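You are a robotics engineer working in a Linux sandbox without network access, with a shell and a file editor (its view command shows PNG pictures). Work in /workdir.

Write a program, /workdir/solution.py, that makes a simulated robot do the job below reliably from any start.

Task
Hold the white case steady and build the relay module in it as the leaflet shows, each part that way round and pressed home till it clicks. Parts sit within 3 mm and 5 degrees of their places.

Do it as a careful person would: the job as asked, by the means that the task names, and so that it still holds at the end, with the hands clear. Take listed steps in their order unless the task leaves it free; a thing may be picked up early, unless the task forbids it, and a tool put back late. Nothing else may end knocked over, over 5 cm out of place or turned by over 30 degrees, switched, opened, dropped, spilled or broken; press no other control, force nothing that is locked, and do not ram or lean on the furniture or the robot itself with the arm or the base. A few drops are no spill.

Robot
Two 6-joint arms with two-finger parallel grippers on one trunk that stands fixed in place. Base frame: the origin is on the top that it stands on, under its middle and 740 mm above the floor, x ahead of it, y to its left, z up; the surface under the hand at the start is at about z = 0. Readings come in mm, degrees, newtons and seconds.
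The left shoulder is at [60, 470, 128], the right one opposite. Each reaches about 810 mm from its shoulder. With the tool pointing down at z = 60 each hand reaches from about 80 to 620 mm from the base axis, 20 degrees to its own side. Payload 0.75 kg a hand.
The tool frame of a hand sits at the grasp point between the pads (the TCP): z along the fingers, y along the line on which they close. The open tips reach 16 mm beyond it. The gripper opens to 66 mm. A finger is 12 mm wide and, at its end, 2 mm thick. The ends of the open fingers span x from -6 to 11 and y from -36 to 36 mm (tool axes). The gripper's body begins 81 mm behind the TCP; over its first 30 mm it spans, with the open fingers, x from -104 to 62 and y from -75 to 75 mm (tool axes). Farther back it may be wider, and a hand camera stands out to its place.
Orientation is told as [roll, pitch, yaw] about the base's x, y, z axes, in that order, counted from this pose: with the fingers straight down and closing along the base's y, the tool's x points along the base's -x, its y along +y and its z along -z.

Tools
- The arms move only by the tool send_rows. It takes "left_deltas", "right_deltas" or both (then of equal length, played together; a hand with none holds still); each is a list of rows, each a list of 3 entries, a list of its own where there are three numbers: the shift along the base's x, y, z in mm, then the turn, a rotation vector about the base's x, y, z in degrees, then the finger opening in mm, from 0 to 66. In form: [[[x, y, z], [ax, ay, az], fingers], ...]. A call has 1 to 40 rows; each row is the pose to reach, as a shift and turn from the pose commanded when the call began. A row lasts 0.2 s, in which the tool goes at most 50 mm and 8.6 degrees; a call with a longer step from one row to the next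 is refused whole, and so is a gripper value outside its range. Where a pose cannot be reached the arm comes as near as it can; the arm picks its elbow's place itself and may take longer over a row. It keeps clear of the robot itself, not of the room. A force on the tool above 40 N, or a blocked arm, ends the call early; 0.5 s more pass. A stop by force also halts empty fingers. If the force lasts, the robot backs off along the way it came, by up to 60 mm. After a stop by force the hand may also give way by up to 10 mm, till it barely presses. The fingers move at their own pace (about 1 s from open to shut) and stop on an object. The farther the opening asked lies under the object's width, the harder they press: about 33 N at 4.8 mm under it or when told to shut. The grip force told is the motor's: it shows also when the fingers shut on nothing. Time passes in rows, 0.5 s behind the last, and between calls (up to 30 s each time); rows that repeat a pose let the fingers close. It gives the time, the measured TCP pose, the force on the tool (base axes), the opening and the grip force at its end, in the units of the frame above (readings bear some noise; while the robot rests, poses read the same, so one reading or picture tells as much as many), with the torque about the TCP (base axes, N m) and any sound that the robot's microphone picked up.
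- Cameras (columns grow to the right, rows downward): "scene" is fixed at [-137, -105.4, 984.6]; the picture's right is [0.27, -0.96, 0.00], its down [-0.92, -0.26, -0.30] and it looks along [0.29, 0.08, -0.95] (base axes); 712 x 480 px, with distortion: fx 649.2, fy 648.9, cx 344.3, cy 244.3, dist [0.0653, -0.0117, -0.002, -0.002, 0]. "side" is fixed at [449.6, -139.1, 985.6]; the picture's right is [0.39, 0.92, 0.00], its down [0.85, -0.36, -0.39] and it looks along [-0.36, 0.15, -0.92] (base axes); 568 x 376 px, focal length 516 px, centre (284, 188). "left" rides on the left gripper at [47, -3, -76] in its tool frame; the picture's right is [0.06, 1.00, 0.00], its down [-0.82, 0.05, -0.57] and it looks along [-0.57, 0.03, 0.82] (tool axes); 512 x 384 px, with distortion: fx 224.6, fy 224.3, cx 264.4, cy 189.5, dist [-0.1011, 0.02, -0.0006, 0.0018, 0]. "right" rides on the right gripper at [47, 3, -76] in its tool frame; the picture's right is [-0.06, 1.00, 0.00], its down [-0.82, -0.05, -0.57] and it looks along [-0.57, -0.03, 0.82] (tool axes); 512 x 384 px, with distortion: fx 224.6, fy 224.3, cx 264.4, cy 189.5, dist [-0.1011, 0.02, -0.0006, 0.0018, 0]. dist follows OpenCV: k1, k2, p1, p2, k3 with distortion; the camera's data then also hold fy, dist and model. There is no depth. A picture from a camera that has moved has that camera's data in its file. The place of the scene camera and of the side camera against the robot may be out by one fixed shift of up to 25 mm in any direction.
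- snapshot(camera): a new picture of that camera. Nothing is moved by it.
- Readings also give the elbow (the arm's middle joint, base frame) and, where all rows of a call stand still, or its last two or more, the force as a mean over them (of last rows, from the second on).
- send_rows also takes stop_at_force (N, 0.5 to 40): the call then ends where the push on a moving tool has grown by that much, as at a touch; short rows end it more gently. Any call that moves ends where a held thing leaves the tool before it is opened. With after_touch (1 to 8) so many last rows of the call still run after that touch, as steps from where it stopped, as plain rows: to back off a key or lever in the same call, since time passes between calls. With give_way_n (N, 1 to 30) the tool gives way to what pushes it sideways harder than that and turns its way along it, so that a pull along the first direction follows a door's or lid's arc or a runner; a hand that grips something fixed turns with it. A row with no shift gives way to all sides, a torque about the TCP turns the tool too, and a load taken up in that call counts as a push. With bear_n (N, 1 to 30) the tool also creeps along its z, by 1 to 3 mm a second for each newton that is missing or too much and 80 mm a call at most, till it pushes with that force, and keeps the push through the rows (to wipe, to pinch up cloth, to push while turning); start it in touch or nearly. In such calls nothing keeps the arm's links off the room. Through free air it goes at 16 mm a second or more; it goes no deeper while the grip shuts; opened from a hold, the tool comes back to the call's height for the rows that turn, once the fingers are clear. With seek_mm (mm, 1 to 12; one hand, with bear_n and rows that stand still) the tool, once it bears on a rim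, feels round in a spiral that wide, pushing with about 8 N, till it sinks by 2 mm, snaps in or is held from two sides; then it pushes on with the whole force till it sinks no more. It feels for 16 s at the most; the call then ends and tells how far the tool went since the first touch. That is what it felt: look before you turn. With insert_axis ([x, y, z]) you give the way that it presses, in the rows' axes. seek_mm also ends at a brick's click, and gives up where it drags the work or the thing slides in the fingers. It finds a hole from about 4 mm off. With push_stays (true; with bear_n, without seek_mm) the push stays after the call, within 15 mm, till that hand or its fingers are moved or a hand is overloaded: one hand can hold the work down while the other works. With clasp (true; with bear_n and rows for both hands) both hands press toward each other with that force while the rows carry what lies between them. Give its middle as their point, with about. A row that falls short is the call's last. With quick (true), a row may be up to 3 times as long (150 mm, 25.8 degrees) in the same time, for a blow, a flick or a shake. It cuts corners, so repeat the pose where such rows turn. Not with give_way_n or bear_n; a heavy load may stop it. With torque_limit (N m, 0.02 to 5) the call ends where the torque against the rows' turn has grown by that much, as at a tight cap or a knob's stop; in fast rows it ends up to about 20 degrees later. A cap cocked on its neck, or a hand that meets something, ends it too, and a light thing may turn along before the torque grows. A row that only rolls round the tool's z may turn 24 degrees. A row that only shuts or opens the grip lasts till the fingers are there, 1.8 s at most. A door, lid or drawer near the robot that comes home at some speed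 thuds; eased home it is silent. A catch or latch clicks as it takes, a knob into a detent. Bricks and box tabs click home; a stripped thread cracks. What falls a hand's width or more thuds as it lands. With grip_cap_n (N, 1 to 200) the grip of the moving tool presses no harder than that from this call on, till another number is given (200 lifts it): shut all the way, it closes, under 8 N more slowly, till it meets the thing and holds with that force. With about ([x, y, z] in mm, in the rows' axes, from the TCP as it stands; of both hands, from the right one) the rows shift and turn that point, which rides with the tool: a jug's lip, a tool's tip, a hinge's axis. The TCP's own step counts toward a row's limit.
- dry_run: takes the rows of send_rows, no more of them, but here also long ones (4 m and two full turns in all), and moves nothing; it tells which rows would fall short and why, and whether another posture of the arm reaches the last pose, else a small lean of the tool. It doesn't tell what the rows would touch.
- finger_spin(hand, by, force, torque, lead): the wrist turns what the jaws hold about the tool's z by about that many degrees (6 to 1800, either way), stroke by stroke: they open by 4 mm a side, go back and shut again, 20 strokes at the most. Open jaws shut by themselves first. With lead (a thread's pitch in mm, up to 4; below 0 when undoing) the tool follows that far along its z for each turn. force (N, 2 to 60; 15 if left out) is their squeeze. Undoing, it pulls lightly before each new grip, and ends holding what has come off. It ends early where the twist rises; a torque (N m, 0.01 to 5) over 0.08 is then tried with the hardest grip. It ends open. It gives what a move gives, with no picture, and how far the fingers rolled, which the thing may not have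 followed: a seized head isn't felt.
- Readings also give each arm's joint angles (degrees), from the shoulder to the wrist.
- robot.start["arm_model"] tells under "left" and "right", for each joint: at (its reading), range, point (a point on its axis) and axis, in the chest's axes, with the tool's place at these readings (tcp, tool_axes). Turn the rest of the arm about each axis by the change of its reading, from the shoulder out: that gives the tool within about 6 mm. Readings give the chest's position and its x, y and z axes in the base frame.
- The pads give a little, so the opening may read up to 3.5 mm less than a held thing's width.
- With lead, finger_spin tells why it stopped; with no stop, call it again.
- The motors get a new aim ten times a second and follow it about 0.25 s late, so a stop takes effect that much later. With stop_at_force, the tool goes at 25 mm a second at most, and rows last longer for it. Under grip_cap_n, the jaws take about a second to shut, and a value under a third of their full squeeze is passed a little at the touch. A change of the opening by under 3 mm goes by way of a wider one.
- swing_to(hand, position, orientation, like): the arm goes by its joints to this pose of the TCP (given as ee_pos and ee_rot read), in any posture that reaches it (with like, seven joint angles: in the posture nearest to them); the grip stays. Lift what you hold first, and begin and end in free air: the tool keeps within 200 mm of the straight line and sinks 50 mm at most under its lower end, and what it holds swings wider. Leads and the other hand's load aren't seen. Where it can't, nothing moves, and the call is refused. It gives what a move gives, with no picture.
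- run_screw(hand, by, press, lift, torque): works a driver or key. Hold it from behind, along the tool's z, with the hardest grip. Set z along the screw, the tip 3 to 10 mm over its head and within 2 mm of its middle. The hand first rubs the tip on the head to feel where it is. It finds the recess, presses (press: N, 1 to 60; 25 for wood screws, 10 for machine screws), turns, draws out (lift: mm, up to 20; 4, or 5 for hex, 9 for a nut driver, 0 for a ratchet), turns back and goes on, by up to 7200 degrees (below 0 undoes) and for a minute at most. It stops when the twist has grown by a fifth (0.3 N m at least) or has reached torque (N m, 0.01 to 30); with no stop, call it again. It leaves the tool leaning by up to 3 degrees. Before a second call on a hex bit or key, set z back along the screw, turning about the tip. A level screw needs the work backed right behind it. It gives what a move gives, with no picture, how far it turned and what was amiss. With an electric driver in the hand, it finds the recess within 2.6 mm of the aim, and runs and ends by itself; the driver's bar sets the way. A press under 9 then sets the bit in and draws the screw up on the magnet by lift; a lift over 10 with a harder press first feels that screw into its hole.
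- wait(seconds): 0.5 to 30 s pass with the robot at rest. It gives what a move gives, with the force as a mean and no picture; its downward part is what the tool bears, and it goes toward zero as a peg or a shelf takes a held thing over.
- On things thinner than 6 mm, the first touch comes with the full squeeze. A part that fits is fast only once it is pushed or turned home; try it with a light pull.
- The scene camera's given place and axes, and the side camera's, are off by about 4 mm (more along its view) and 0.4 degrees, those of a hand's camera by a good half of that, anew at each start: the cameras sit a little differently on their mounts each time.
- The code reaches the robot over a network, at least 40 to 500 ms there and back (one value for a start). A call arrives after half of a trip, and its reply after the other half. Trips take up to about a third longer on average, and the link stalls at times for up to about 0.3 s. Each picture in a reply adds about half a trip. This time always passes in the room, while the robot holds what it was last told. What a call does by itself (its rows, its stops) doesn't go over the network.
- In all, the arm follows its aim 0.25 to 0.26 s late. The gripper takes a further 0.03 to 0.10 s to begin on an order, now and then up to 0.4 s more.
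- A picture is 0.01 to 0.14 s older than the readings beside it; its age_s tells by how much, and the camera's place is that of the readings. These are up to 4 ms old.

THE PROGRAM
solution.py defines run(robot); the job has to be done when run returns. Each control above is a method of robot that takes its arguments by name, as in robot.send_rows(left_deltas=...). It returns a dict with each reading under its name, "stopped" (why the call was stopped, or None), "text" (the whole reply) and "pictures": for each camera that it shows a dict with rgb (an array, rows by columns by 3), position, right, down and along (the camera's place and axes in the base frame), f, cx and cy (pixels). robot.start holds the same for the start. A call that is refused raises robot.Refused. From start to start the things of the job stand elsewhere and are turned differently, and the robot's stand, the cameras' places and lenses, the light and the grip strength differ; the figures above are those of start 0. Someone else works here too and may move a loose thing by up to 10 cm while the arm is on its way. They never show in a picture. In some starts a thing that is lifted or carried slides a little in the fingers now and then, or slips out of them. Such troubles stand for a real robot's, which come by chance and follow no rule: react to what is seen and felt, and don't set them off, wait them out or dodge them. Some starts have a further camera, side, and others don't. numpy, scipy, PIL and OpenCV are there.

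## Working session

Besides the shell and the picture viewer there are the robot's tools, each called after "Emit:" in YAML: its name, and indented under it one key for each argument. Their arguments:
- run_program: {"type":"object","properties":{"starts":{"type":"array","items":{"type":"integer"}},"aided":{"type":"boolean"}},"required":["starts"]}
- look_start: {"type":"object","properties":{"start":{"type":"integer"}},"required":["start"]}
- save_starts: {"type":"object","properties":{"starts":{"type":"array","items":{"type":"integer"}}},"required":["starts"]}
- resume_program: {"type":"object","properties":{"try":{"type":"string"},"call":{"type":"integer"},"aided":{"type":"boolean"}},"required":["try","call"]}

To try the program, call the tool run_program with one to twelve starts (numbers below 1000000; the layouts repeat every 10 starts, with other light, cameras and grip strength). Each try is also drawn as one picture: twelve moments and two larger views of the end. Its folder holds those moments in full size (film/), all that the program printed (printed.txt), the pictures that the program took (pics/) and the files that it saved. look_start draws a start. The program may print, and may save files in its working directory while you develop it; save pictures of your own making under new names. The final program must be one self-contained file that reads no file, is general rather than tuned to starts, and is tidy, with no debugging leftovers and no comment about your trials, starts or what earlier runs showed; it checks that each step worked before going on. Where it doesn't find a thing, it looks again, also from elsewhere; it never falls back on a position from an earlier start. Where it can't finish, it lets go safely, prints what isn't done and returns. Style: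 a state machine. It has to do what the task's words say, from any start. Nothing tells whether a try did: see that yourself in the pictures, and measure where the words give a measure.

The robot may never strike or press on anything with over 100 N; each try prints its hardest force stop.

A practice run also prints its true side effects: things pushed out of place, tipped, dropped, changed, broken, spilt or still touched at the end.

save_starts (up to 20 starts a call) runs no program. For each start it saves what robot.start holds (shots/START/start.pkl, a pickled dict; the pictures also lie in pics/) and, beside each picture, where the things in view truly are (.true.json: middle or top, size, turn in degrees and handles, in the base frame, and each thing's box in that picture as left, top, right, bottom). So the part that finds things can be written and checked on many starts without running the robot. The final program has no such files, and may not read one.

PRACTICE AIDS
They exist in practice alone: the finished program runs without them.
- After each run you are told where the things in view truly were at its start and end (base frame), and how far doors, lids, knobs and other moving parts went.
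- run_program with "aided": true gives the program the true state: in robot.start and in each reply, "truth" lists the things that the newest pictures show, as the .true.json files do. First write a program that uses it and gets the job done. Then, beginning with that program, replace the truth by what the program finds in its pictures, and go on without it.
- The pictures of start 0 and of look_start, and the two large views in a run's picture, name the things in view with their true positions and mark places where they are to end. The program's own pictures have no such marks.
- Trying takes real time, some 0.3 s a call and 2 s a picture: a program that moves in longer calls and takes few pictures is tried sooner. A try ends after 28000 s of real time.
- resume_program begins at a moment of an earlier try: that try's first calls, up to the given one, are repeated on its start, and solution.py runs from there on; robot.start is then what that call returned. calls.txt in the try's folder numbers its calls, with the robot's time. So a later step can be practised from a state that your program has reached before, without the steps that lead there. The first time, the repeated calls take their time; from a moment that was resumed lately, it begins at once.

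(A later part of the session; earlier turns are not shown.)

```bash
cd /workdir; cat src/b_solid.py src/d_view.py src/d_wsearch.py; tail -8 src/a_geom.py
```

```text
# ----------------------------------------------------------------------------
# Solid models: convex pieces with a colour each, which rays can be cast at.
# ----------------------------------------------------------------------------

COLOURS = {
    'table': (122, 154, 178), 'white': (228, 228, 226), 'key': (222, 70, 56),
    'pcb': (44, 106, 62), 'header': (74, 160, 80), 'socket': (60, 58, 62),
    'hole': (30, 30, 32), 'fins': (215, 215, 220), 'hood': (184, 186, 192),
    'band': (44, 96, 186), 'ink': (55, 55, 58), 'tray': (62, 61, 66),
    'orange': (226, 122, 38), 'blue': (44, 86, 180), 'silver': (175, 176, 182),
    'red': (170, 40, 36), 'yellow': (216, 184, 40), 'label': (225, 225, 228),
    'gold': (200, 160, 70), 'black': (48, 47, 52), 'screen': (150, 178, 145),
    'plug': (74, 165, 84), 'screw': (150, 150, 150), 'finger': (30, 31, 33),
}
NAMES = list(COLOURS)
PALETTE = np.array([COLOURS[name] for name in NAMES], np.float32)
SIDE_SHADE = 0.62
MAX_PLANES = 12


def prism(outline, z0, z1, colour):
    """A convex, counter-clockwise outline raised from z0 to z1."""
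    outline = np.array(outline, float)
    after = np.roll(outline, -1, axis=0)
    normals = (after - outline)[:, ::-1] * [1, -1]
    normals /= np.linalg.norm(normals, axis=1, keepdims=True)
    planes = [[0, 0, 1, z1], [0, 0, -1, -z0]]
    planes += [[n[0], n[1], 0, n @ p] for n, p in zip(normals, outline)]
    edges = [[[*p, z1], [*q, z1]] for p, q in zip(outline, after)]
    if z1 - z0 > 0.5:
        edges += [[[*p, z0], [*q, z0]] for p, q in zip(outline, after)]
        edges += [[[*p, z0], [*p, z1]] for p in outline]
    return np.array(planes, float), np.array(edges, float), colour


def box(x0, x1, y0, y1, z0, z1, colour):
    (x0, x1), (y0, y1) = sorted((x0, x1)), sorted((y0, y1))
    return prism([(x0, y0), (x1, y0), (x1, y1), (x0, y1)], z0, z1, colour)


def patch(x0, x1, y0, y1, z, colour):
    return box(x0, x1, y0, y1, z, z + 0.05, colour)


def dot(x, y, radius, z, colour):
    angles = np.radians(np.arange(8) * 45 + 22.5)
    return prism(np.c_[x + radius * np.cos(angles), y + radius * np.sin(angles)], z, z + 0.05, colour)


def loft(first, second, colour):
    """The convex body between two rings of as many corners."""
    first, second = np.array(first, float), np.array(second, float)
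    planes = np.unique((ConvexHull(np.r_[first, second]).equations * [1, 1, 1, -1]).round(5), axis=0)
    edges = np.stack([np.r_[first, second, first],
                      np.r_[np.roll(first, 1, axis=0), np.roll(second, 1, axis=0), second]], axis=1)
    return planes, edges, colour


class Shape:
    """Convex pieces, with their edges cut into short lengths."""

    def __init__(self, pieces, spacing=5.0):
        self.planes = np.zeros((len(pieces), MAX_PLANES, 4), np.float32)
        self.planes[:, :, 3] = 1
        for k, (planes, _, _) in enumerate(pieces):
            self.planes[k, :len(planes)] = planes
        self.colours = np.array([NAMES.index(colour) for _, _, colour in pieces])
        self.edges = np.concatenate([edges for _, edges, _ in pieces])
        spans = self.edges[:, 1] - self.edges[:, 0]
        counts = np.maximum(1, np.round(np.linalg.norm(spans, axis=1) / spacing)).astype(int)
        self.edge_of = np.repeat(np.arange(len(counts)), counts)
        self.along = np.concatenate([(np.arange(n) + 0.5) / n for n in counts])
        self.points = self.edges[self.edge_of, 0] + spans[self.edge_of] * self.along[:, None]
        self.halves = (spans / counts[:, None] / 2)[self.edge_of]
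        corners = self.edges.reshape(-1, 3)
        self.low, self.high = corners.min(axis=0), corners.max(axis=0)
        self.middle = (self.low + self.high) / 2


def cast(bodies, origin, rays):
    """First hits of rays on (shape, pose) pairs: depth, colour number and normal."""
    depth = np.full(len(rays), np.inf, np.float32)
    colour = np.full(len(rays), NAMES.index('table'))
    normal = np.zeros((len(rays), 3), np.float32)
    for shape, pose in bodies:
        start = apply(inverse(pose), origin).astype(np.float32)
        local = (rays @ pose[:3, :3]).astype(np.float32) + np.float32(1e-9)
        low, high = (shape.low - 0.1 - start) / local, (shape.high + 0.1 - start) / local
        near = np.flatnonzero(np.minimum(low, high).max(axis=1) < np.maximum(low, high).min(axis=1))
        if not len(near):
            continue
        planes = shape.planes.transpose(1, 0, 2)
        slope = planes[:, :, :3] @ local[near].T + np.float32(1e-12)
        reach = (planes[:, :, 3] - planes[:, :, :3] @ start)[:, :, None] / slope
        entries = np.where(slope < 0, reach, -np.inf)
        enter, leave = entries.max(axis=0), np.where(slope > 0, reach, np.inf).min(axis=0)
        enter = np.where((enter < leave) & (enter > 0), enter, np.inf)
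        piece, index = enter.argmin(axis=0), np.arange(len(near))
        closer = enter[piece, index] < depth[near]
        piece, index = piece[closer], index[closer]
        face = entries[:, piece, index].argmax(axis=0)
        depth[near[index]] = enter[piece, index]
        colour[near[index]] = shape.colours[piece]
        normal[near[index]] = shape.planes[piece, face, :3] @ pose[:3, :3].T
    return depth, colour, normal


# ----------------------------------------------------------------------------
# Seeing: fitting a model's edges to a picture gives its pose in the camera.
# ----------------------------------------------------------------------------


class View:
    """One picture with its lens. All model poses in it are in the camera's frame."""

    def __init__(self, picture):
        self.rgb = np.asarray(picture['rgb'], np.float32)
        self.smooth = cv2.GaussianBlur(self.rgb, (0, 0), 0.7)
        self.size = np.array(self.rgb.shape[1::-1])
        self.focal = np.array([picture['f'], picture.get('fy', picture['f'])])
        self.centre = np.array([picture['cx'], picture['cy']]) - PIXEL_ORIGIN
        self.dist = np.array(picture.get('dist', np.zeros(5)), float)
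        axes = np.array([picture['right'], picture['down'], picture['along']], float).T
        self.given = shift(*picture['position'])
        self.given[:3, :3] = Rotation.from_matrix(axes).as_matrix()
        self.eye, self.fingers, self.colours = None, [], None

    @property
    def pose(self):
        return self.eye.pose() if self.eye else self.given

    def project(self, points):
        depth = np.maximum(points[..., 2], 1.0)
        x, y = points[..., 0] / depth, points[..., 1] / depth
        k1, k2, p1, p2, k3 = self.dist[:5]
        r2 = np.minimum(x * x + y * y, 4.0)
        gain = 1 + r2 * (k1 + r2 * (k2 + r2 * k3))
        u = x * gain + 2 * p1 * x * y + p2 * (r2 + 2 * x * x)
        v = y * gain + 2 * p2 * x * y + p1 * (r2 + 2 * y * y)
        return np.stack([u, v], axis=-1) * self.focal + self.centre

    def inside(self, pixels, margin=2):
        return ((pixels > margin) & (pixels < self.size - 1 - margin)).all(axis=-1)

    def sample(self, pixels):
        flat = pixels.reshape(len(pixels), -1, 2).astype(np.float32)
        found = cv2.remap(self.smooth, flat[..., 0], flat[..., 1], cv2.INTER_LINEAR,
                          borderMode=cv2.BORDER_REPLICATE)
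        return found.reshape(*pixels.shape[:-1], 3)


def unit(vectors):
    return vectors / np.maximum(np.linalg.norm(vectors, axis=-1, keepdims=True), 1e-9)


class Edges:
    """The lengths of edge that a group of bodies should show, and the contrast across each."""

    def __init__(self, view, group, pose, others, up):
        bodies = [(shape, pose @ place) for shape, place in group] + list(others)
        points = np.concatenate([apply(place, shape.points) for shape, place in group])
        halves = np.concatenate([shape.halves @ place[:3, :3].T for shape, place in group])
        seen, half = apply(pose, points), halves @ pose[:3, :3].T
        span = view.project(seen + half) - view.project(seen - half)
        keep = np.flatnonzero(view.inside(view.project(seen), 4) & (seen[:, 2] > 20)
                              & (np.linalg.norm(span, axis=1) > 1.5))
        distance = np.linalg.norm(seen[keep], axis=1)
        keep = keep[cast(bodies + view.fingers, np.zeros(3), unit(seen[keep]))[0] > distance - 0.6]
        rays, across = unit(seen[keep]), unit(np.cross(seen[keep], half[keep]))
        rays = np.r_[rays + across * 1.3 / view.focal[0], rays - across * 1.3 / view.focal[0]]
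        depth, colour, normal = cast(bodies + view.fingers, np.zeros(3), rays)
        level = np.where(normal.any(axis=1), np.abs(normal @ up), 1.0)
        shade = np.log(PALETTE[colour] * (SIDE_SHADE + (1 - SIDE_SHADE) * level)[:, None] + 15)
        n = len(keep)
        contrast = shade[:n] - shade[n:]
        same = colour[:n] == colour[n:]
        height = (rays * normal).sum(axis=1) * np.minimum(depth, 1e4)
        flat = same & ((normal[:n] * normal[n:]).sum(axis=1) > 0.9) & (np.abs(height[:n] - height[n:]) < 2)
        own = NAMES.index('finger') in group[0][0].colours
        at_finger = (colour[:n] == NAMES.index('finger')) | (colour[n:] == NAMES.index('finger'))
        good = ~flat & (~same if own else ~at_finger)
        self.index = keep[good]
        self.points, self.halves = points[self.index], halves[self.index]
        self.across = across[good] @ pose[:3, :3]
        shiny = colour == NAMES.index('silver')
        self.contrast, self.same = contrast[good], (same | shiny[:n] | shiny[n:])[good]
        self.length = np.linalg.norm(span[self.index], axis=1)

    def measure(self, view, pose, reach):
        """Samples the picture across each length: how much each offset looks like that edge."""
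        seen, half = apply(pose, self.points), self.halves @ pose[:3, :3].T
        self.pixels = view.project(seen)
        span = (view.project(seen + half) - view.project(seen - half)) / 2
        self.normals = unit(span)[:, ::-1] * [1, -1]
        towards = view.project(seen + 0.1 * self.across @ pose[:3, :3].T) - self.pixels
        self.normals *= np.sign((towards * self.normals).sum(axis=1))[:, None]
        offsets, taps = np.arange(-reach - 2, reach + 3), np.linspace(-0.75, 0.75, 5)
        grid = (self.pixels[:, None, None] + self.normals[:, None, None] * offsets[:, None, None]
                + span[:, None, None] * taps[:, None])
        profile = view.sample(grid).mean(axis=2)
        rise = profile[:, 2:] - profile[:, :-2]
        relative = rise / ((profile[:, 2:] + profile[:, :-2]) / 2 + 25)
        brightness = self.contrast.mean(axis=1)
        hue = self.contrast - brightness[:, None]
        sure = np.where(self.same, 0.0, np.clip(np.abs(brightness) / 0.5, 0, 1))
        light = relative.mean(axis=2) * np.where(brightness < 0, -1, 1)[:, None]
        wrong_way = np.where(self.same, 0.7, 0.6 - 1.1 * sure)[:, None]
        tint = (relative * unit(hue)[:, None]).sum(axis=2)
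        tinted = np.clip(np.linalg.norm(hue, axis=1) / 0.3, 0, 1)[:, None]
        response = (np.where(light > 0, light, -light * wrong_way) * (1 - 0.6 * tinted * (1 - sure[:, None]))
                    + 1.5 * tinted * tint)
        peak = (response[:, 1:-1] > response[:, :-2]) & (response[:, 1:-1] >= response[:, 2:])
        self.strength = np.clip((response[:, 1:-1] - 0.02) / 0.12, 0, 1)
        self.strength *= view.inside(grid[:, 2:-2, 2], 1)
        rival = cv2.dilate(response.astype(np.float32), np.ones((1, 9), np.uint8))[:, 1:-1]
        self.peaks = self.strength * peak * np.clip(response[:, 1:-1] / np.maximum(rival, 1e-6), 0, 1)
        steep = np.linalg.norm(rise, axis=2)
        self.spots = offsets[2:-2] + summit(response)
        near = np.abs(summit(steep, 1.5))
        self.spots = np.where(near < 1.3, offsets[2:-2] + summit(steep, 1.5), self.spots)
        self.reach = reach

    def offsets(self, view, pose):
        return ((view.project(apply(pose, self.points)) - self.pixels) * self.normals).sum(axis=1)

    def slopes(self, view, pose, pivot):
        """Change of each offset with a twist of the group about a frame of its own."""
        base = self.offsets(view, pose)
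        nudged = [pose @ pivot @ from_twist(0.01 * axis) @ inverse(pivot) for axis in np.eye(6)]
        return base, np.stack([self.offsets(view, p) - base for p in nudged], axis=1) / 0.01

    def match(self, offsets, blur):
        """For each length, the residual to the edges found near it, and a weight."""
        gaps = self.spots - offsets[:, None]
        odds = self.peaks * np.exp(-0.5 * (gaps / blur) ** 2)
        total = odds.sum(axis=1)
        return (odds * gaps).sum(axis=1) / (total + 1e-9), total / (total + 0.25)


def summit(values, limit=0.5):
    """Sub-sample place of the top of a parabola through each three neighbours."""
    bend = 2 * values[:, 1:-1] - values[:, :-2] - values[:, 2:]
    place = 0.5 * (values[:, 2:] - values[:, :-2]) / np.maximum(bend, 1e-6)
    return np.where(bend > 0, np.clip(place, -limit, limit), limit)


class Fit:
    def __init__(self, pose, support=0.0, count=0, spread=None, edges=None):
        self.pose, self.support, self.count, self.edges = pose, support, count, edges
        self.spread = np.full(6, np.inf) if spread is None else spread


def fit(view, group, guess, doubt, others=(), pivot=None, up=None, reach=10):
    """Refines the pose of a rigid group of bodies in the camera's frame.

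    doubt: how far off the guess may be (mm and degrees, in the pivot's axes).
    """
    pivot = shift(*group[0][0].middle) if pivot is None else pivot
    up = guess[:3, 2] if up is None else up
    doubt, twist = np.array(doubt, float), np.zeros(6)

    def posed(values):
        return guess @ pivot @ from_twist(values) @ inverse(pivot)

    rounds = ((reach, (2.5, 1.8, 1.4)), (5, (1.4, 1.1, 0.9)), (3, (0.9, 0.8, 0.8)))
    for number, (span, blurs) in enumerate(rounds):
        if number < 2:
            edges = Edges(view, group, posed(twist), others, up)
            if len(edges.points) < 8:
                return Fit(guess)
            worth = np.clip(edges.length / 8, 0.3, 1) * np.where(edges.same, 0.5, 1)
        edges.measure(view, posed(twist), span)
        if number == 0 and reach > 4:
            twist = best_start(edges, edges.slopes(view, guess, pivot)[1], doubt, worth)
        for blur in blurs:
            offsets, slopes = edges.slopes(view, posed(twist), pivot)
            residual, weight = edges.match(offsets, blur)
            weighted = slopes.T * (weight * worth / EDGE_NOISE ** 2)
            information = weighted @ slopes + np.diag(doubt ** -2.0)
            twist = twist + np.linalg.solve(information, weighted @ residual - twist / doubt ** 2)
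    edges.residual, edges.weight = edges.match(edges.offsets(view, posed(twist)), 0.8)
    support = float((edges.weight * worth).sum() / worth.sum() / 0.8)
    spread = np.sqrt(np.diag(np.linalg.inv(information)))
    return Fit(posed(twist), support, len(worth), spread, edges)


def best_start(edges, slopes, doubt, worth):
    """The twist that lays most edges on the picture's, by sampling ever nearer the best ones."""
    random = np.random.default_rng(0)
    rows = np.arange(len(worth))[:, None]
    field = np.pad(edges.peaks, ((0, 0), (1, 1))).astype(np.float32)
    best, scale = np.zeros((1, 6)), 1.0
    for count, width in ((2500, 1.6), (900, 1.3), (500, 1.0)):
        trials = np.r_[best, best[random.integers(len(best), size=count)]
                       + random.normal(size=(count, 6)) * doubt * scale]
        soft = np.minimum(cv2.GaussianBlur(field, (9, 1), width) * 2.5 * width, 1) * worth[:, None]
        soft[:, [0, -1]] = 0
        columns = np.clip(np.rint(slopes @ trials.T).astype(int) + edges.reach + 1, 0, field.shape[1] - 1)
        score = soft[rows, columns].sum(axis=0) / worth.sum() - 0.004 * ((trials / doubt) ** 2).sum(axis=1)
        best, scale = trials[np.argsort(-score)[:12]], scale * 0.35
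    return best[0]


PIXEL_ORIGIN = 0.0
EDGE_NOISE = 1.0
# ----------------------------------------------------------------------------
# Searching: a model's colours are tried all over the table.
# ----------------------------------------------------------------------------

FAMILIES = (('table',), ('white', 'fins', 'hood', 'silver', 'label', 'screen'), ('socket', 'tray', 'black'),
            ('pcb', 'header', 'plug'), ('band', 'blue'), ('key', 'red'), ('orange',), ('yellow',))
FAMILY = np.array([next((k for k, names in enumerate(FAMILIES) if name in names), -1) for name in NAMES])


def soft(value, limit, width):
    return 0.5 + 0.5 * np.tanh((value - limit) / width)


class Colours:
    """How much each pixel of a view looks like each family of colours."""

    def __init__(self, view, covers, balls):
        self.view = view
        logs = np.log(cv2.GaussianBlur(view.rgb, (0, 0), 0.8) + 8)
        red, green = logs[..., 0] - logs[..., 2], logs[..., 1] - logs[..., 2]
        table = (red > -0.7) & (red < -0.14) & (green > -0.33) & (green < -0.02) & (logs[..., 2] > 4.4)
        if table.mean() > 0.02:
            logs += np.log(PALETTE[0] + 8) - np.median(logs[table], axis=0)
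        light = logs.mean(axis=2) - np.log(PALETTE[0] + 8).mean()
        warmth, verdure = logs[..., 0] - logs[..., 2], logs[..., 1] - logs[..., ::2].mean(axis=2)
        warm, blue = soft(warmth, 0.3, 0.15), soft(-warmth, 0.68, 0.14)
        green = soft(verdure, 0.2, 0.07) * (1 - warm)
        plain = (1 - warm) * (1 - blue) * (1 - green)
        dark, lit, cool = soft(-light, 0.45, 0.15), soft(light, -0.9, 0.15), soft(-warmth, 0.235, 0.05)
        yellow, red = soft(verdure / np.maximum(warmth, 0.3), 0.26, 0.08), soft(-verdure, 0.09, 0.06)
        bluish = soft(-warmth, 0.235 + 0.25 * np.clip(light, -0.4, 0), 0.05)
        self.maps = np.stack([plain * lit * bluish, plain * lit * (1 - cool), plain * dark, green, blue,
                              warm * red, warm * (1 - red) * (1 - yellow), warm * yellow], axis=2)
        self.maps[..., 5] = cv2.dilate(self.maps[..., 5], np.ones((5, 5), np.uint8))
        glare = cv2.dilate(soft(view.smooth.min(axis=2), 240, 8), np.ones((5, 5), np.uint8))
        self.maps = np.maximum(self.maps, 0.5 * glare[..., None])
        self.maps[self.covered(view.fingers + covers, balls)] = -1

    def covered(self, bodies, balls):
        view = self.view
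        columns, rows = np.meshgrid(*[np.arange(2, side, 4.0) for side in view.size])
        pixels = (np.c_[columns.ravel(), rows.ravel()] - view.centre) / view.focal
        flat = cv2.undistortPoints(pixels[:, None], np.eye(3), view.dist)[:, 0]
        hit = np.isfinite(cast(bodies, np.zeros(3), unit(np.c_[flat, np.ones(len(flat))]))[0])
        hit = cv2.dilate(hit.reshape(rows.shape).astype(np.uint8), np.ones((3, 3), np.uint8))
        hidden = cv2.resize(hit, tuple(view.size), interpolation=cv2.INTER_NEAREST)
        for centre, ball in zip(apply(inverse(view.pose), balls[:, :3]), balls):
            if centre[2] > max(60, 0.6 * norm(centre[:2])):
                radius = int((ball[3] + 8) * view.focal[0] / centre[2])
                cv2.circle(hidden, tuple(int(value) for value in view.project(centre)), radius, 1, -1)
        hidden = hidden > 0
        hidden[[0, -1]] = hidden[:, [0, -1]] = True
        return hidden

    def scores(self, pattern, pose, shifts=np.zeros((1, 3)), doubt=0.07):
        """How well a pattern matches, for each shift of a pose in the camera's frame; doubt counts for what is hidden."""
        points, family, parts, shares = pattern
        spots = self.view.project(apply(pose, points) + shifts[:, None])
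        spots = np.clip(spots + 0.5, 0, self.view.size - 1).astype(np.int32)
        values = self.maps[spots[..., 1], spots[..., 0], family]
        in_sight = (values >= 0).astype(np.float32) @ parts
        matches, weights = np.maximum(values, 0) @ parts / (in_sight + 1e-6), in_sight * shares
        share = weights.sum(axis=1)
        return np.exp(((np.log(matches + 0.04) * weights).sum(axis=1) - 0.07 - (doubt - 0.07) * (1 - share)) / (share + 0.06))


def pattern_of(group, eye, floor, count):
    """Points of a group, and of the table round its foot, as seen from eye.

    They fall into parts by colour and by side, and every part has to match.
    """
    outline = np.concatenate([apply(place, shape.points) for shape, place in group])
    feet = eye[:2] + (outline[:, :2] - eye[:2]) * (eye[2] - floor) / np.maximum(eye[2] - outline[:, 2:], 60)
    low, high = np.maximum(feet.min(axis=0), -240), np.minimum(feet.max(axis=0), 240)
    spacing = np.sqrt(np.prod(np.maximum(high - low, 10)) / (8 * count))
    rim = int(np.clip(9 / spacing, 2, 9))
    xs, ys = np.meshgrid(*[np.arange(a - rim * spacing, b + rim * spacing, spacing) for a, b in zip(low, high)])
    ground = np.c_[xs.ravel(), ys.ravel(), np.full(xs.size, floor)]
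    rays = unit(ground - eye)
    depth, colour, _ = cast(group, eye, rays)
    hit = np.isfinite(depth)
    points = np.where(hit[:, None], eye + rays * np.minimum(depth, 1e5)[:, None], ground)
    near = cv2.dilate(hit.reshape(xs.shape).astype(np.uint8), np.ones((2 * rim + 1,) * 2, np.uint8)).ravel() > 0
    near &= cKDTree(outline[outline[:, 2] < floor + 16]).query(points)[0] < np.where(hit, 80, 45)
    family, part = FAMILY[colour], 4 * FAMILY[colour]
    near &= family >= 0
    for large in np.flatnonzero(np.bincount(family[near], minlength=1) > 0.15 * near.sum()):
        own = points[near & (family == large), :2]
        x, y = ((points[:, :2] - own.mean(axis=0)) / (own.std(axis=0) + 1)).T
        part += (family == large) * (2 * (x > y) + (x > -y))
    kinds = np.unique(part[near])
    members = [np.flatnonzero(near & (part == kind)) for kind in kinds]
    roots = np.sqrt(np.bincount(family[near]))
    shares = np.maximum(roots / roots.sum(), np.minimum(0.05 * roots, 0.13))[kinds // 4] / np.bincount(kinds // 4)[kinds // 4]
    shares /= shares.sum()
    random = np.random.default_rng(2)
    picks = [random.permutation(chosen)[:int(np.ceil(count * share))] for chosen, share in zip(members, shares)]
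    parts = np.repeat(np.eye(len(picks), dtype=np.float32), [len(chosen) for chosen in picks], axis=0)
    picks = np.concatenate(picks)
    return points[picks], family[picks], parts / parts.sum(axis=0), shares


def grid_of(middle, reach, spacing):
    ticks = [np.arange(-(side // spacing), side // spacing + 1) * spacing for side in np.broadcast_to(reach, 2)]
    return np.array([[middle[0] + x, middle[1] + y, 0] for x in ticks[0] for y in ticks[1]])


def candidates(colours, group, base, middle, reach, yaws, count):
    """Likely poses of a group that lies like base, anywhere within reach of the middle."""
    view, camera, eye = colours.view, inverse(colours.view.pose), colours.view.pose[:3, 3]
    size = norm(group[0][0].high[:2] - group[0][0].low[:2])
    spacing = np.clip(size / 14, 4, 12)
    group = [(shape, base @ place) for shape, place in group]

    def seen_at(spot, yaw, points):
        return pattern_of(group, apply(inverse(upright(*spot, yaw)), eye), 0, points)

    def swept(pattern, spots, yaw):
        return colours.scores(pattern, camera @ turn(z=yaw), spots @ camera[:3, :3].T, 0.6 if size < 80 else 0.07)

    spots = grid_of(middle, reach, spacing)
    spots = spots[view.inside(view.project(apply(camera, spots)), -60)]
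    if not len(spots):
        return []
    scores = np.array([swept(seen_at(spots.mean(axis=0), yaw, 80), spots, yaw) for yaw in yaws])
    found = []
    for _ in range(count):
        row, column = np.unravel_index(scores.argmax(), scores.shape)
        spot, yaw = spots[column], yaws[row]
        scores[:, np.linalg.norm(spots - spot, axis=1) < max(size / 3, 18)] = 0
        for fineness in (2, 5):
            pattern, near = seen_at(spot, yaw, 240), grid_of(spot, 4.1 * spacing / fineness, spacing / fineness)
            turns = yaw + np.arange(-3, 4) * 8 / fineness
            local = np.array([swept(pattern, near, turned) for turned in turns])
            row, column = np.unravel_index(local.argmax(), local.shape)
            spot, yaw = near[column], turns[row]
        found.append((float(local.max()), upright(*spot, yaw) @ base))
    return sorted(found, key=lambda pair: -pair[0])
def upright(x, y, z, yaw):
    return shift(x, y, z) @ turn(z=yaw)


def norm(vector):
    return float(np.linalg.norm(vector))
```

```bash
cd /workdir; cat dev/mkexp.sh dev/exp_head.py dev/c_models.py dev/dims.py dev/models.py dev/dims.json dev/replay.py dev/sh.py dev/ed.py dev/plan_lib.py dev/plan_test.py
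```

```text
cd /workdir; (echo "import sys"; cat src/a_geom.py src/b_solid.py dev/dims.py; echo "D.update($(cat dev/dims.json))"; cat dev/models.py dev/c_models.py src/[d-z]_*.py dev/exp_head.py "$@") > ${OUT:-solution.py}
import pickle,time,json,glob,traceback,io,os
np.set_printoptions(precision=1,suppress=True,linewidth=200)
class Rec:
    def __init__(s,r):s.r=r;s.start=r.start;s.log=[];s.Refused=r.Refused;s.notes=[];s.base=0;s.t0=time.time()
    def __getattr__(s,n):
        def f(**k):
            r=getattr(s.r,n)(**k);s.log.append((n,k,r))
            if s.said() not in([],['taken']):print('  !',len(s.log),s.said())
            return r
        return f
    def said(s):return [x[:260] for x in s.log[-1][2]['text'].split('\n') if not x.startswith(('left_','right_','t:','chest','left j','right j','stops so','hardest'))]
    def save(s):
        for n,k,r in s.log:
            for p in r.get('pictures',{}).values():p['rgb']=cv2.imencode('.png',p['rgb'])[1]
        pickle.dump((s.start,s.log),open('log.pkl','wb'));pickle.dump(s.notes,open('notes.pkl','wb'))
def truth_pose(t):return upright(t['centre'][0],t['centre'][1],t['foot_top_z'][0],t['yaw'])
REC=None
def _named():
    N={('shape',k):v for k,v in SHAPES.items()};N.update({('step',s.name):s for s in STEPS});N.update({('grip',k):v for k,v in GRIPS.items()});N['brace',0]=BRACE
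    N.update({('state',s.name):s for s in State});N.update({('class',k):v for k,v in globals().items() if isinstance(v,type) and v.__module__==Shape.__module__});N['robot',0]=REC;return N
class Pk(pickle.Pickler):
    def persistent_id(s,o):return s.ids.get(id(o))
class Unpk(pickle.Unpickler):
    def persistent_load(s,p):return _named()[tuple(p.split('|')) if p[-1]!='0' or p.startswith('step') else (p.split('|')[0],0)]
def checkpoint(job,tag):
    n=len(REC.log)+REC.base;keep=job.link.reply,job.trouble;job.link.reply=None
    if job.trouble:job.trouble=(type(job.trouble).__name__,getattr(job.trouble,'thing',None))
    p=Pk(open(f'ck_{n}.pkl','wb'),4);p.ids={id(v):f'{k[0]}|{k[1]}' for k,v in _named().items()}
    if not os.path.exists(f'ck_{n}.done'):p.dump(job)
    job.link.reply,job.trouble=keep;print('CK',n,f'({len(REC.log)})',tag,f'{time.time()-REC.t0:.0f}s')
def restore(run,n):
    job=Unpk(open(glob.glob(f'/workdir/runs/{run}*/ck_{n}.pkl')[0],'rb')).load();REC.base=n;job.link.reply=REC.start
    if job.trouble:k,t=job.trouble;job.trouble=globals()[k](t or 'earlier')
    for k,v in vars(Job(REC)).items():vars(job).setdefault(k,v)
    return job
_measure=Bench.measure
def measure(job,view,thing,level,guess=None):
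    g=thing.pose(view.eye.arm) if guess is None else guess
    f=_measure(job,view,thing,level,guess);e=f.edges
    if VERBOSE>(guess is not None):print('   see',len(REC.log),thing.name,f'sup {f.support:.2f} n {f.count}',to_twist(inverse(g@shift(*thing.shape.middle))@f.seen@shift(*thing.shape.middle)).round(1),f'tilt {tilt_of(f.seen):.1f} z {f.seen[2,3]:.1f}')
    call=max([i for i,x in enumerate(REC.log) if x[0]=='snapshot' and x[1]['camera']==view.eye.source],default=-1)
    if e is not None:REC.notes.append(dict(call=call,name=thing.name,kind=thing.kind,pose=f.pose,guess=inverse(view.pose)@g,held=isinstance(thing.host,Arm),cam=view.given,mount=view.eye.arm and view.eye.arm.mount,given_mount=view.eye.arm and view.eye.arm.given_mount,support=f.support,a=view.project(apply(f.pose,e.points-e.halves*.5)).astype('f2'),b=view.project(apply(f.pose,e.points+e.halves*.5)).astype('f2'),w=e.weight.astype('f2')))
    return f
Bench.measure=measure
_rate=Bench.rate
def rate(job,view,thing,guess):
    f=_rate(job,view,thing,guess)
    if VERBOSE:print(f'   rate {len(REC.log)} {view.eye.source} {thing.name} q {f.quality:.2f} sup {f.support:.2f} at',f.seen[:3,3].round(0),f'{yaw_of(f.seen):.0f} tilt {tilt_of(f.seen):.1f}')
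    return f
Bench.rate=rate
_offset=Worker.offset
def offset(job,step,part):
    o=_offset(job,step,part)
    if VERBOSE:print(f'  offset {len(REC.log)} {o[0]:.1f}',o[1],o[2])
    return o
Worker.offset=offset
def desc(G):
    return f"y{yaw_of(G@FINGERS_DOWN):.0f}p{np.degrees(np.arcsin(G[:3,2]@(turn(z=yaw_of(G@FINGERS_DOWN))[:3,0])))*-1:.0f}" if G is not None else '-'
def _wrap(name):
    f=getattr(Job,name)
    def g(job):
        if name!='on_survey':checkpoint(job,name[3:].upper()+' '+(job.step.name if len(job.done)<len(STEPS) else ''))
        if STOP(job):return State.END
        out=f(job)
        if name=='on_choose' and job.plan.take:P=job.plan;print(f'  plan {P.score:.0f} take {P.take.score:.0f} {P.take.thing.name} {desc(P.take.grasp)} hold {P.hold.score:.0f} {desc(P.hold.grasp)} x {P.hold.grasp[0,3]:.0f}')
        if name in('on_find','on_finish','on_make_room'):report(job)
        return out
    setattr(Job,name,g)
for _n in [n for n in vars(Job) if n.startswith('on_')]:_wrap(_n)
STOP=lambda job:False
VERBOSE=1
def from_truth(job,T):
    n=0
    for t in T:
        k=t['name'].split()[-1]
        if k in('case','board','hood','leaflet'):job.things[k].place=truth_pose(t)
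        if k=='display':job.tray.place=truth_pose(t)@shift(-67,30,-5)
        if k=='plug':job.plugs[n].place=truth_pose(t);n+=1
    job.things['rails'].place=job.things['board'].place@shift(z=-12)
def report(job):
    print(' chart',job.chart.errors[:12],job.chart.errors[24:],[(t.name,*[round(float(x)) for x in(*t.place[:2,3],yaw_of(t.place))]) for t in job.known() if t.host is None and t.kind!='rails'])
class Tee:
    def __init__(s):s.f=open('trace.txt','w');s.o=sys.stdout
    def write(s,x):
        s.f.write(x);s.f.flush();s.line=getattr(s,'line','')+x
        if s.line.endswith('\n'):
            if not s.line.startswith((' ','CK')) or 'pop' in s.line or 'stopped' in s.line:s.o.write(s.line)
            s.line=''
    def flush(s):pass
def main(r):Job(r).run()
def run(robot):
    global REC
    REC=r=Rec(robot);sys.stdout=Tee()
    try:main(r)
    except Exception:print(traceback.format_exc(limit=-4).replace('\n','\n.'))
    finally:print(f'real {time.time()-r.t0:.0f}s cpu {time.process_time():.0f}s');sys.stdout=sys.stdout.o;r.save()
SHAPES={k:Shape(pieces(k,D),5 if k in('board','case','hood','tray') else 3.5) for k in 'case board hood tray orange blue converter radio fuse display plug leaflet'.split()}
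def finger_shapes(gap):
    P=pieces('fingers',{**D,'gap':gap});return Shape(P[::2]),Shape(P[1::2])
D=dict(
 pcb_t=1.6,pcb_x=76.5,pcb_y=42.5,cham=11.,
 s_z=9.6,sl0=-72.5,sl1=-2.,sl_y=16.,rp0=-62.7,rpp=17.1,rp_w=4.85,rp_l=11.3,
 sr0=18.,sr1=71.5,sr_y=17.5,c_x=28.,c_w=5.9,c_l=13.3,r_x=47.3,r_w=2.6,r_l=14.,f_x=64.2,f_w=3.6,f_l=8.,p_z=3.,
 hs_x=7.5,hs_w=7.,hs_y=20.,hs_z=32.,hs_c=2.,fin=1.6,
 h_x0=-36.,h_x1=36.,h_w=13.5,h_y0=29.,h_y1=42.5,h_z=15.,hp_w=10.,hp_z0=4.,hp_z1=12.,hp_y=34.,
 case_x=80.,case_y=46.,in_x=77.,in_y=43.,ear_x=102.,ear_y=12.,floor=2.,rib_z=6.,rib_x=71.,rib_y=3.,led_y0=37.,led_y1=43.,led_x=77.,key=10.,hole_x=91.,hole_r=3.,
 hood_x=76.5,hood_y=28.,hood_z=48.,b0=-72.,b1=-55.5,v0=-45.,v1=-8.6,vy=0.,vp=4.,vw=.8,w0=20.8,w1=53.5,wy=10.,wz=42.,
 tray_x=100.,tray_y=52.,tray_z=12.,
 rel_w=6.35,rel_l=14.5,rel_h=32.,rel_f=7.,rel_fw=4.5,rel_fl=11.,
 con_w=8.,con_l=16.,con_h=29.,con_f=7.,con_fw=5.5,con_fl=13.,con_lw=5.5,con_ll=13.,
 rad_w=6.5,rad_l=16.,rad_h=33.,rad_f=7.,rad_fw=2.2,rad_fl=13.5,rad_lw=5.,rad_l0=-15.,rad_l1=4.,rad_d=10.,rad_r=3.,
 fus_w=6.,fus_l=11.,fus_h=28.,fus_f=7.,fus_fw=3.2,fus_fl=7.6,
 dis_x=26.,dis_y=19.,dis_h=19.,dis_f=7.,dis_fx=16.,dis_fy=9.5,sc_x=21.,sc_y0=-3.,sc_y1=15.,bt_x=14.,bt_y=-11.,bt_r=3.5,
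 pl_w=11.,pl_h=13.,pl_b=-13.,pl_m=5.,pl_n=13.,pl_nw=9.5,pl_z0=2.5,pl_z1=10.5,pl_sy=-7.,pl_sp=5.,pl_sr=1.7,pl_hw=1.6,pl_h0=3.5,pl_h1=8.,
 gap=66.,f_y0=0.,fa_x=7.5,fa_z=16.,fb_x=-4.,fb_z=14.,f_t=2.,fc_x=-22.,fc_y=4.,fd_x=21.,fd_y=4.,fe_x=21.,fe_y=38.,
 b_z=8.,so_z=12.4,ho_z=9.6,di_x=36.,di_y=0.,di_z=50.6,pg_y=47.3,pg_z=16.2,
 t_r0=-72.,t_rp=48.,t_ry=30.,t_my=-30.,t_rad=-75.,t_con=-31.,t_fus=7.,t_dis=67.,t_z=5.,
)
def pocket_block(x0,x1,hy,z0,z1,zf,pockets,colour,floor=None):
    out=[];x=x0
    for cx,w,l in pockets:
        out+=[box(x,cx-w,-hy,hy,z0,z1,colour),box(cx-w,cx+w,l,hy,z0,z1,colour),box(cx-w,cx+w,-hy,-l,z0,z1,colour),box(cx-w,cx+w,-l,l,0.1,zf,floor or colour)];x=cx+w
    return out+[box(x,x1,-hy,hy,z0,z1,colour)]
def pieces(name,D):
    class d:pass
    d.__dict__;d=type('d',(),D)
    if name=='board':
        X,Y,c,t=d.pcb_x,d.pcb_y,d.cham,d.pcb_t
        P=[prism([(-X,-Y),(X,-Y),(X,Y),(-X+c,Y),(-X,Y-c)],0,t,'pcb')]
        P+=pocket_block(d.sl0,d.sl1,d.sl_y,t,d.s_z,d.p_z,[(d.rp0+k*d.rpp,d.rp_w,d.rp_l) for k in range(4)],'socket')
        P+=pocket_block(d.sr0,d.sr1,d.sr_y,t,d.s_z,d.p_z,[(d.c_x,d.c_w,d.c_l),(d.r_x,d.r_w,d.r_l),(d.f_x,d.f_w,d.f_l)],'socket')
        P+=[box(d.hs_x-d.hs_c,d.hs_x+d.hs_c,-d.hs_y,d.hs_y,t,d.hs_z,'fins')]
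        for y in np.linspace(-d.hs_y+d.fin/2,d.hs_y-d.fin/2,8):P+=[box(d.hs_x-d.hs_w,d.hs_x+d.hs_w,y-d.fin/2,y+d.fin/2,t,d.hs_z,'fins')]
        for x in (d.h_x0,d.h_x1):
            for s in (-1,1):
                P+=[box(x-d.h_w,x+d.h_w,s*d.h_y0,s*d.hp_y,t,d.h_z,'header'),
                    box(x-d.h_w,x+d.h_w,s*d.hp_y,s*d.h_y1,d.hp_z1,d.h_z,'header'),box(x-d.h_w,x+d.h_w,s*d.hp_y,s*d.h_y1,t,d.hp_z0,'header'),
                    box(x-d.h_w,x-d.hp_w,s*d.hp_y,s*d.h_y1,d.hp_z0,d.hp_z1,'header'),box(x+d.h_w,x+d.hp_w,s*d.hp_y,s*d.h_y1,d.hp_z0,d.hp_z1,'header')]
        return P
    if name=='case':
        X,Y,x,y=d.case_x,d.case_y,d.in_x,d.in_y
        P=[box(-x,x,-y,y,0,d.floor,'white'),box(-d.rib_x,d.rib_x,-d.rib_y,d.rib_y,d.floor,d.rib_z,'white')]
        for s in(-1,1):
            P+=[box(-X,X,s*y,s*Y,0,14,'white'),box(s*x,s*X,-y,y,0,14,'white'),box(s*X,s*d.ear_x,-d.ear_y,d.ear_y,0,14,'white'),dot(s*d.hole_x,0,d.hole_r,14,'hole'),box(-d.led_x,d.led_x,s*d.led_y0,s*d.led_y1,d.floor,d.rib_z,'white')]
        return P+[prism([(-x,y),(-x,y-d.key),(-x+d.key,y)],d.floor,14,'key')]
    if name=='hood':
        X,Y,Z=d.hood_x,d.hood_y,d.hood_z
        P=pocket_block(-X,X,Y,0,Z,d.wz,[((d.w0+d.w1)/2,(d.w1-d.w0)/2,d.wy)],'hood')
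        return P+[patch(d.b0,d.b1,-Y+.1,Y-.1,Z,'band')]+[patch(d.v0,d.v1,d.vy+k*d.vp-d.vw,d.vy+k*d.vp+d.vw,Z,'ink') for k in range(6)]
    if name[:3]=='tip':return pieces('fingers',{**D,'gap':float(name[3:])})[::2]
    if name=='roots':return pieces('fingers',D)[1::2]
    if name=='fingers':
        P=[]
        for s in(-1,1):
            g=d.gap/2+d.f_y0
            R=lambda r:[(x,s*(g+y),z) for x,y,z in r]
            P+=[loft(R([(d.fa_x,0,d.fa_z),(d.fb_x,0,d.fb_z),(d.fb_x,d.f_t,d.fb_z),(d.fa_x,d.f_t,d.fa_z)]),R([(d.fd_x,d.fd_y,-52),(d.fc_x,d.fc_y,-52),(-15,d.fe_y,-52),(d.fe_x,d.fe_y,-52)]),'finger')]
            P+=[loft(*[R([(x,y,z) for x,z in[(-25,-50),(18,-40),(27,-48),(29,-60),(20,-80),(-25,-80)]]) for y in(6,45)],'finger')]
        return P
    if name=='leaflet':return [loft([(-210,-96,0),(210,-96,0),(210,45,265),(-210,45,265)],[(-210,-94,0),(210,-94,0),(210,47,265),(-210,47,265)],'white')]
    if name=='tray':return [box(-d.tray_x,d.tray_x,-d.tray_y,d.tray_y,0,d.tray_z,'tray')]
    def part(k,c):
        g=lambda n:D[k+'_'+n]
        return [box(-g('w'),g('w'),-g('l'),g('l'),g('f'),g('h'),c),box(-g('fw'),g('fw'),-g('fl'),g('fl'),0,g('f'),'black')]
    if name in('orange','blue'):return part('rel',name)
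    if name=='fuse':return part('fus','yellow')
    if name=='converter':return part('con','silver')+[patch(-d.con_lw,d.con_lw,-d.con_ll,d.con_ll,d.con_h,'label')]
    if name=='radio':return part('rad','red')+[patch(-d.rad_lw,d.rad_lw,d.rad_l0,d.rad_l1,d.rad_h,'label'),dot(0,d.rad_d,d.rad_r,d.rad_h+.5,'gold')]
    if name=='display':
        return [box(-d.dis_x,d.dis_x,-d.dis_y,d.dis_y,d.dis_f,d.dis_h,'black'),box(-d.dis_fx,d.dis_fx,-d.dis_fy,d.dis_fy,0,d.dis_f,'black'),patch(-d.sc_x,d.sc_x,d.sc_y0,d.sc_y1,d.dis_h,'screen')]+[dot(k*d.bt_x,d.bt_y,d.bt_r,d.dis_h+.5,'label') for k in(-1,0,1)]
    if name=='plug':
        return [box(-d.pl_w,d.pl_w,d.pl_b,d.pl_m,0,d.pl_h,'plug'),box(-d.pl_nw,d.pl_nw,d.pl_m,d.pl_n,d.pl_z0,d.pl_z1,'plug')]+[dot(k*d.pl_sp,d.pl_sy,d.pl_sr,d.pl_h,'screw') for k in(-1.5,-.5,.5,1.5)]+[box(k*d.pl_sp-d.pl_hw,k*d.pl_sp+d.pl_hw,d.pl_b-.05,d.pl_b,d.pl_h0,d.pl_h1,'hole') for k in(-1.5,-.5,.5,1.5)]
def layout(name,D):
    d=type('d',(),D)
    if name=='kit':
        return [('tray',shift())]+[(c,shift(d.t_r0+k*d.t_rp,d.t_ry,d.t_z)) for k,c in enumerate(('orange','blue','blue','orange'))]+[(n,shift(x,d.t_my,d.t_z)) for n,x in(('radio',d.t_rad),('converter',d.t_con),('fuse',d.t_fus),('display',d.t_dis))]
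    if name[:4]=='unit':
        seq=[('orange',-63),('blue',-46),('blue',-29),('orange',-12),('converter',27),('fuse',63),('radio',46)]
        L=[('case',shift()),('board',shift(z=d.b_z))]+[(n,shift(x,0,d.so_z)) for n,x in seq]+[('hood',shift(z=d.ho_z)),('display',shift(d.di_x,d.di_y,d.di_z))]
        L+=[('plug',upright(x,s*d.pg_y,d.pg_z,90+90*s)) for s in(-1,1) for x in(-36,36)]
        return L[:int(name[4:])+1]
    return [(name,shift())]
{"pcb_t": 1.6, "pcb_x": 76.5, "pcb_y": 42.5, "cham": 12.024, "s_z": 10.181, "sl0": -72.233, "sl1": -1.658, "sl_y": 15.961, "rp0": -63, "rpp": 17, "rp_w": 4.5, "rp_l": 10.8, "sr0": 16.375, "sr1": 71.049, "sr_y": 17.999, "c_x": 27, "c_w": 5.539, "c_l": 12.963, "r_x": 46, "r_w": 2.627, "r_l": 14.1, "f_x": 63, "f_w": 3.397, "f_l": 8.082, "p_z": 1.7, "hs_x": 5.9, "hs_w": 6.954, "hs_y": 19.959, "hs_z": 31.67, "hs_c": 2.053, "fin": 1.182, "h_x0": -36, "h_x1": 36, "h_w": 12.9, "h_y0": 28.594, "h_y1": 42.537, "h_z": 20.47, "hp_w": 10.191, "hp_z0": 11.374, "hp_z1": 17.962, "hp_y": 34.0, "case_x": 80.0, "case_y": 46.0, "in_x": 77.0, "in_y": 42.495, "ear_x": 102.0, "ear_y": 11.955, "floor": 2.518, "rib_z": 7.375, "rib_x": 70.173, "rib_y": 2.835, "led_y0": 37.225, "led_y1": 42.5, "led_x": 77.444, "key": 10.878, "hole_x": 91.045, "hole_r": 2.901, "hood_x": 76.5, "hood_y": 28.0, "hood_z": 48.0, "b0": -72.156, "b1": -55.908, "v0": -45.794, "v1": -9.484, "vy": 0.065, "vp": 4.027, "vw": 0.947, "w0": 19.8, "w1": 52.532, "wy": 9.658, "wz": 40.069, "tray_x": 100, "tray_y": 55, "tray_z": 12, "rel_w": 6.25, "rel_l": 14.4, "rel_h": 31.5, "rel_f": 7.0, "rel_fw": 4.1, "rel_fl": 10.4, "con_w": 7.9, "con_l": 15.9, "con_h": 28.5, "con_f": 7.0, "con_fw": 5.5, "con_fl": 13.0, "con_lw": 6, "con_ll": 14, "rad_w": 5.924, "rad_l": 15.755, "rad_h": 31.5, "rad_f": 7.0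, "rad_fw": 2.2, "rad_fl": 13.5, "rad_lw": 5.632, "rad_l0": -14.852, "rad_l1": 4.79, "rad_d": 10.311, "rad_r": 2.955, "fus_w": 5.971, "fus_l": 10.946, "fus_h": 27.5, "fus_f": 7.0, "fus_fw": 3.2, "fus_fl": 7.6, "dis_x": 25.58, "dis_y": 18.987, "dis_h": 19.051, "dis_f": 7.0, "dis_fx": 16.0, "dis_fy": 9.5, "sc_x": 20.987, "sc_y0": -3.172, "sc_y1": 15.005, "bt_x": 13.967, "bt_y": -11.03, "bt_r": 3.504, "pl_w": 11.0, "pl_h": 12.76, "pl_b": -12.935, "pl_m": 4.796, "pl_n": 12.875, "pl_nw": 9.625, "pl_z0": 2.973, "pl_z1": 9.838, "pl_sy": -6.308, "pl_sp": 5.136, "pl_sr": 1.869, "pl_hw": 1.6, "pl_h0": 3.5, "pl_h1": 8.0, "gap": 66.0, "f_y0": 0, "fa_x": 8.424, "fa_z": 15.754, "fb_x": -1.795, "fb_z": 16.212, "f_t": 0.9, "fc_x": -25.44, "fc_y": 6.316, "fd_x": 21.0, "fd_y": 4.0, "fe_x": 21.557, "fe_y": 31.592, "t_r0": -71.2, "t_rp": 48, "t_ry": 30, "t_my": -30, "t_rad": -75, "t_con": -31, "t_fus": 7, "t_dis": 67, "t_z": 5.0, "so_z": 12.7}"""offline: job+view at a snapshot call of a run"""
import pickle,glob,json,time,sys
exec(open('/tmp/lib.py').read())
from mont import mont
from ld import load
class Fake:
    def __init__(s,start):s.start=start;s.Refused=Exception;s.log=[];s.notes=[];s.base=0;s.t0=time.time()
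def logof(run):return load(sorted(glob.glob(f'/workdir/runs/{run}*'))[0])
def at(run,call,ck):
    global REC
    s,l=logof(run);REC=r=Fake(s);job=restore(*ck)
    for n,k,rep in l[:call]:
        if 'left_ee_pos' in rep:
            for a in job.arms.values():a.read(rep)
    if l[call-1][0]!='snapshot':return job,None
    r.snapshot=lambda camera:l[call-1][2]
    cam=l[call-1][1]['camera']
    if cam in HANDS:return job,job.look(job.arms[cam])
    v=job.snapshot(cam);v.eye=Eye(job.chart,cam,v.given);return job,v
def draw(view,fits,sc=1.5,gamma=.75):
    o=cv2.resize((255*(view.rgb[...,::-1]/255)**gamma).astype(np.uint8),None,fx=sc,fy=sc,interpolation=cv2.INTER_CUBIC)
    for f in fits:
        e=f.edges
        if e is None:continue
        a=view.project(apply(f.pose,e.points-e.halves*.5));b=view.project(apply(f.pose,e.points+e.halves*.5))
        for p,q,w in zip(a,b,e.weight):cv2.line(o,tuple(np.round(((p+.5)*sc-.5)*16).astype(int)),tuple(np.round(((q+.5)*sc-.5)*16).astype(int)),(0,255,255) if w>.45 else (0,0,255),1,cv2.LINE_AA,4)
    return o
"""python sh.py run call... : overlays of the fits made in those pictures"""
from ld import *
import os
def sh(run,calls,sc=1.5,cols=3,crop=None,lines=True,out='a',gamma=.75):
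    d=sorted(glob.glob(f'/workdir/runs/{run}*'))[0];s,l=load(d);N=pickle.load(open(d+'/notes.pkl','rb'));ims=[]
    for c in calls:
        o=cv2.resize((255*(bgr(pic(l,c-1))/255)**gamma).astype(np.uint8),None,fx=sc,fy=sc,interpolation=cv2.INTER_CUBIC)
        for n in N:
            if n.get('call')==c-1 and lines:
                for p,q,w in zip(n['a'].astype(float),n['b'].astype(float),n['w']):cv2.line(o,tuple(np.round(((p+.5)*sc-.5)*16).astype(int)),tuple(np.round(((q+.5)*sc-.5)*16).astype(int)),(0,255,255) if w>.45 else (0,0,255),1,cv2.LINE_AA,4)
        if crop:o=o[int(crop[1]*sc):int(crop[3]*sc),int(crop[0]*sc):int(crop[2]*sc)]
        ims.append(o)
    cv2.imwrite(f'/workdir/v/{out}.png',mont(ims,cols,1,calls))
if __name__=='__main__':
    kw=dict(a.split('=') for a in sys.argv[2:] if '=' in a)
    sh(sys.argv[1],[int(a) for a in sys.argv[2:] if '=' not in a],**{k:eval(v) for k,v in kw.items()})
def sub(p,*pairs):
    p='/workdir/'+p;s=open(p).read()
    for a,b in pairs:
        assert s.count(a)>=1,(p,a);s=s.replace(a,b)
    open(p,'w').write(s)
import pickle,glob,json,time,sys
exec(open('/tmp/lib.py').read())
def all_truth(st):
    T={}
    for f in glob.glob(f'/workdir/shots/{st}/pics/*.true.json')+glob.glob(f'/workdir/shots/{st+10}/pics/*.true.json'):
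        for t in json.load(open(f))['things']:
            if not any(u['name']==t['name'] and norm(np.subtract(u['centre'],t['centre']))<8 for u in T.values()):T[len(T)]=t
    return list(T.values())
class R:pass
def desc(G):
    return f"y{yaw_of(G@FINGERS_DOWN):.0f}p{np.degrees(np.arcsin(G[:3,2]@(turn(z=yaw_of(G@FINGERS_DOWN))[:3,0])))*-1:.0f}" if G is not None else '-'
def mk(st):
    r=R();r.start=pickle.load(open(f'/workdir/shots/{st}/start.pkl','rb'));job=Job(r);from_truth(job,all_truth(st));return job
def plan_all(job,first=10,last=14):
    out=[];sc=[]
    for k,step in enumerate(STEPS[:last]):
        if k<first:job.things[step.name].put(job.case,step.home);continue
        parts=[job.things[step.name]] if step.name in job.things else [t for t in job.plugs if t.host is None]
        takes=sorted([o for p in parts for o in job.takes(step,p)],key=lambda o:-o.score);holds=job.holds(step)
        P=job.paired(takes,holds);sc.append(P.score)
        if P.take:out.append(f"{P.score:.0f}({P.take.score:.0f},{P.hold.score:.0f},{ball_gaps(P.take.balls,P.hold.balls).min():.0f}) {desc(P.take.grasp)} H{desc(P.hold.grasp)}@{P.hold.grasp[0,3]-step.home[0,3]:.0f}")
        else:out.append(f'none({len(takes)},{len(holds)})')
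        (P.take.thing if P.take else parts[0]).put(job.case,step.home)
    return sc,' | '.join(out)
exec(open('plan_lib.py').read())
for st in eval(sys.argv[1]):
    job=mk(st);out=[];t0=time.time();job.berth=job.case.pose().copy()
    while len(job.done)<14:
        try:s=Job.__dict__['on_choose'].__closure__[0].cell_contents(job)
        except Trouble as t:out.append(str(t));break
        if s is State.MAKE_ROOM:out.append(f'ROOM{step_between(job.berth,job.target[0])[[0,1,5]].round()} {job.target[1].hand} {job.target[1].score:.0f}');job.case.place=job.target[0];job.hold=None
        elif s is State.RELAY:out.append(f'RELAY{to_twist(job.target[0])[[0,1,5]].round()} {job.target[1].score:.0f}');job.target[1].thing.place=job.target[0];job.hold=None
        else:
            P=job.plan;out.append(f'{job.step.name[:3]} {P.score:.0f}'+('' if P.hold is job.hold else 'H'));job.hold=P.hold;job.part.put(job.case,job.step.home);job.done.append(1);job.rearranged=0
    print(st,' '.join(out),f'{time.time()-t0:.0f}s',flush=True)
```

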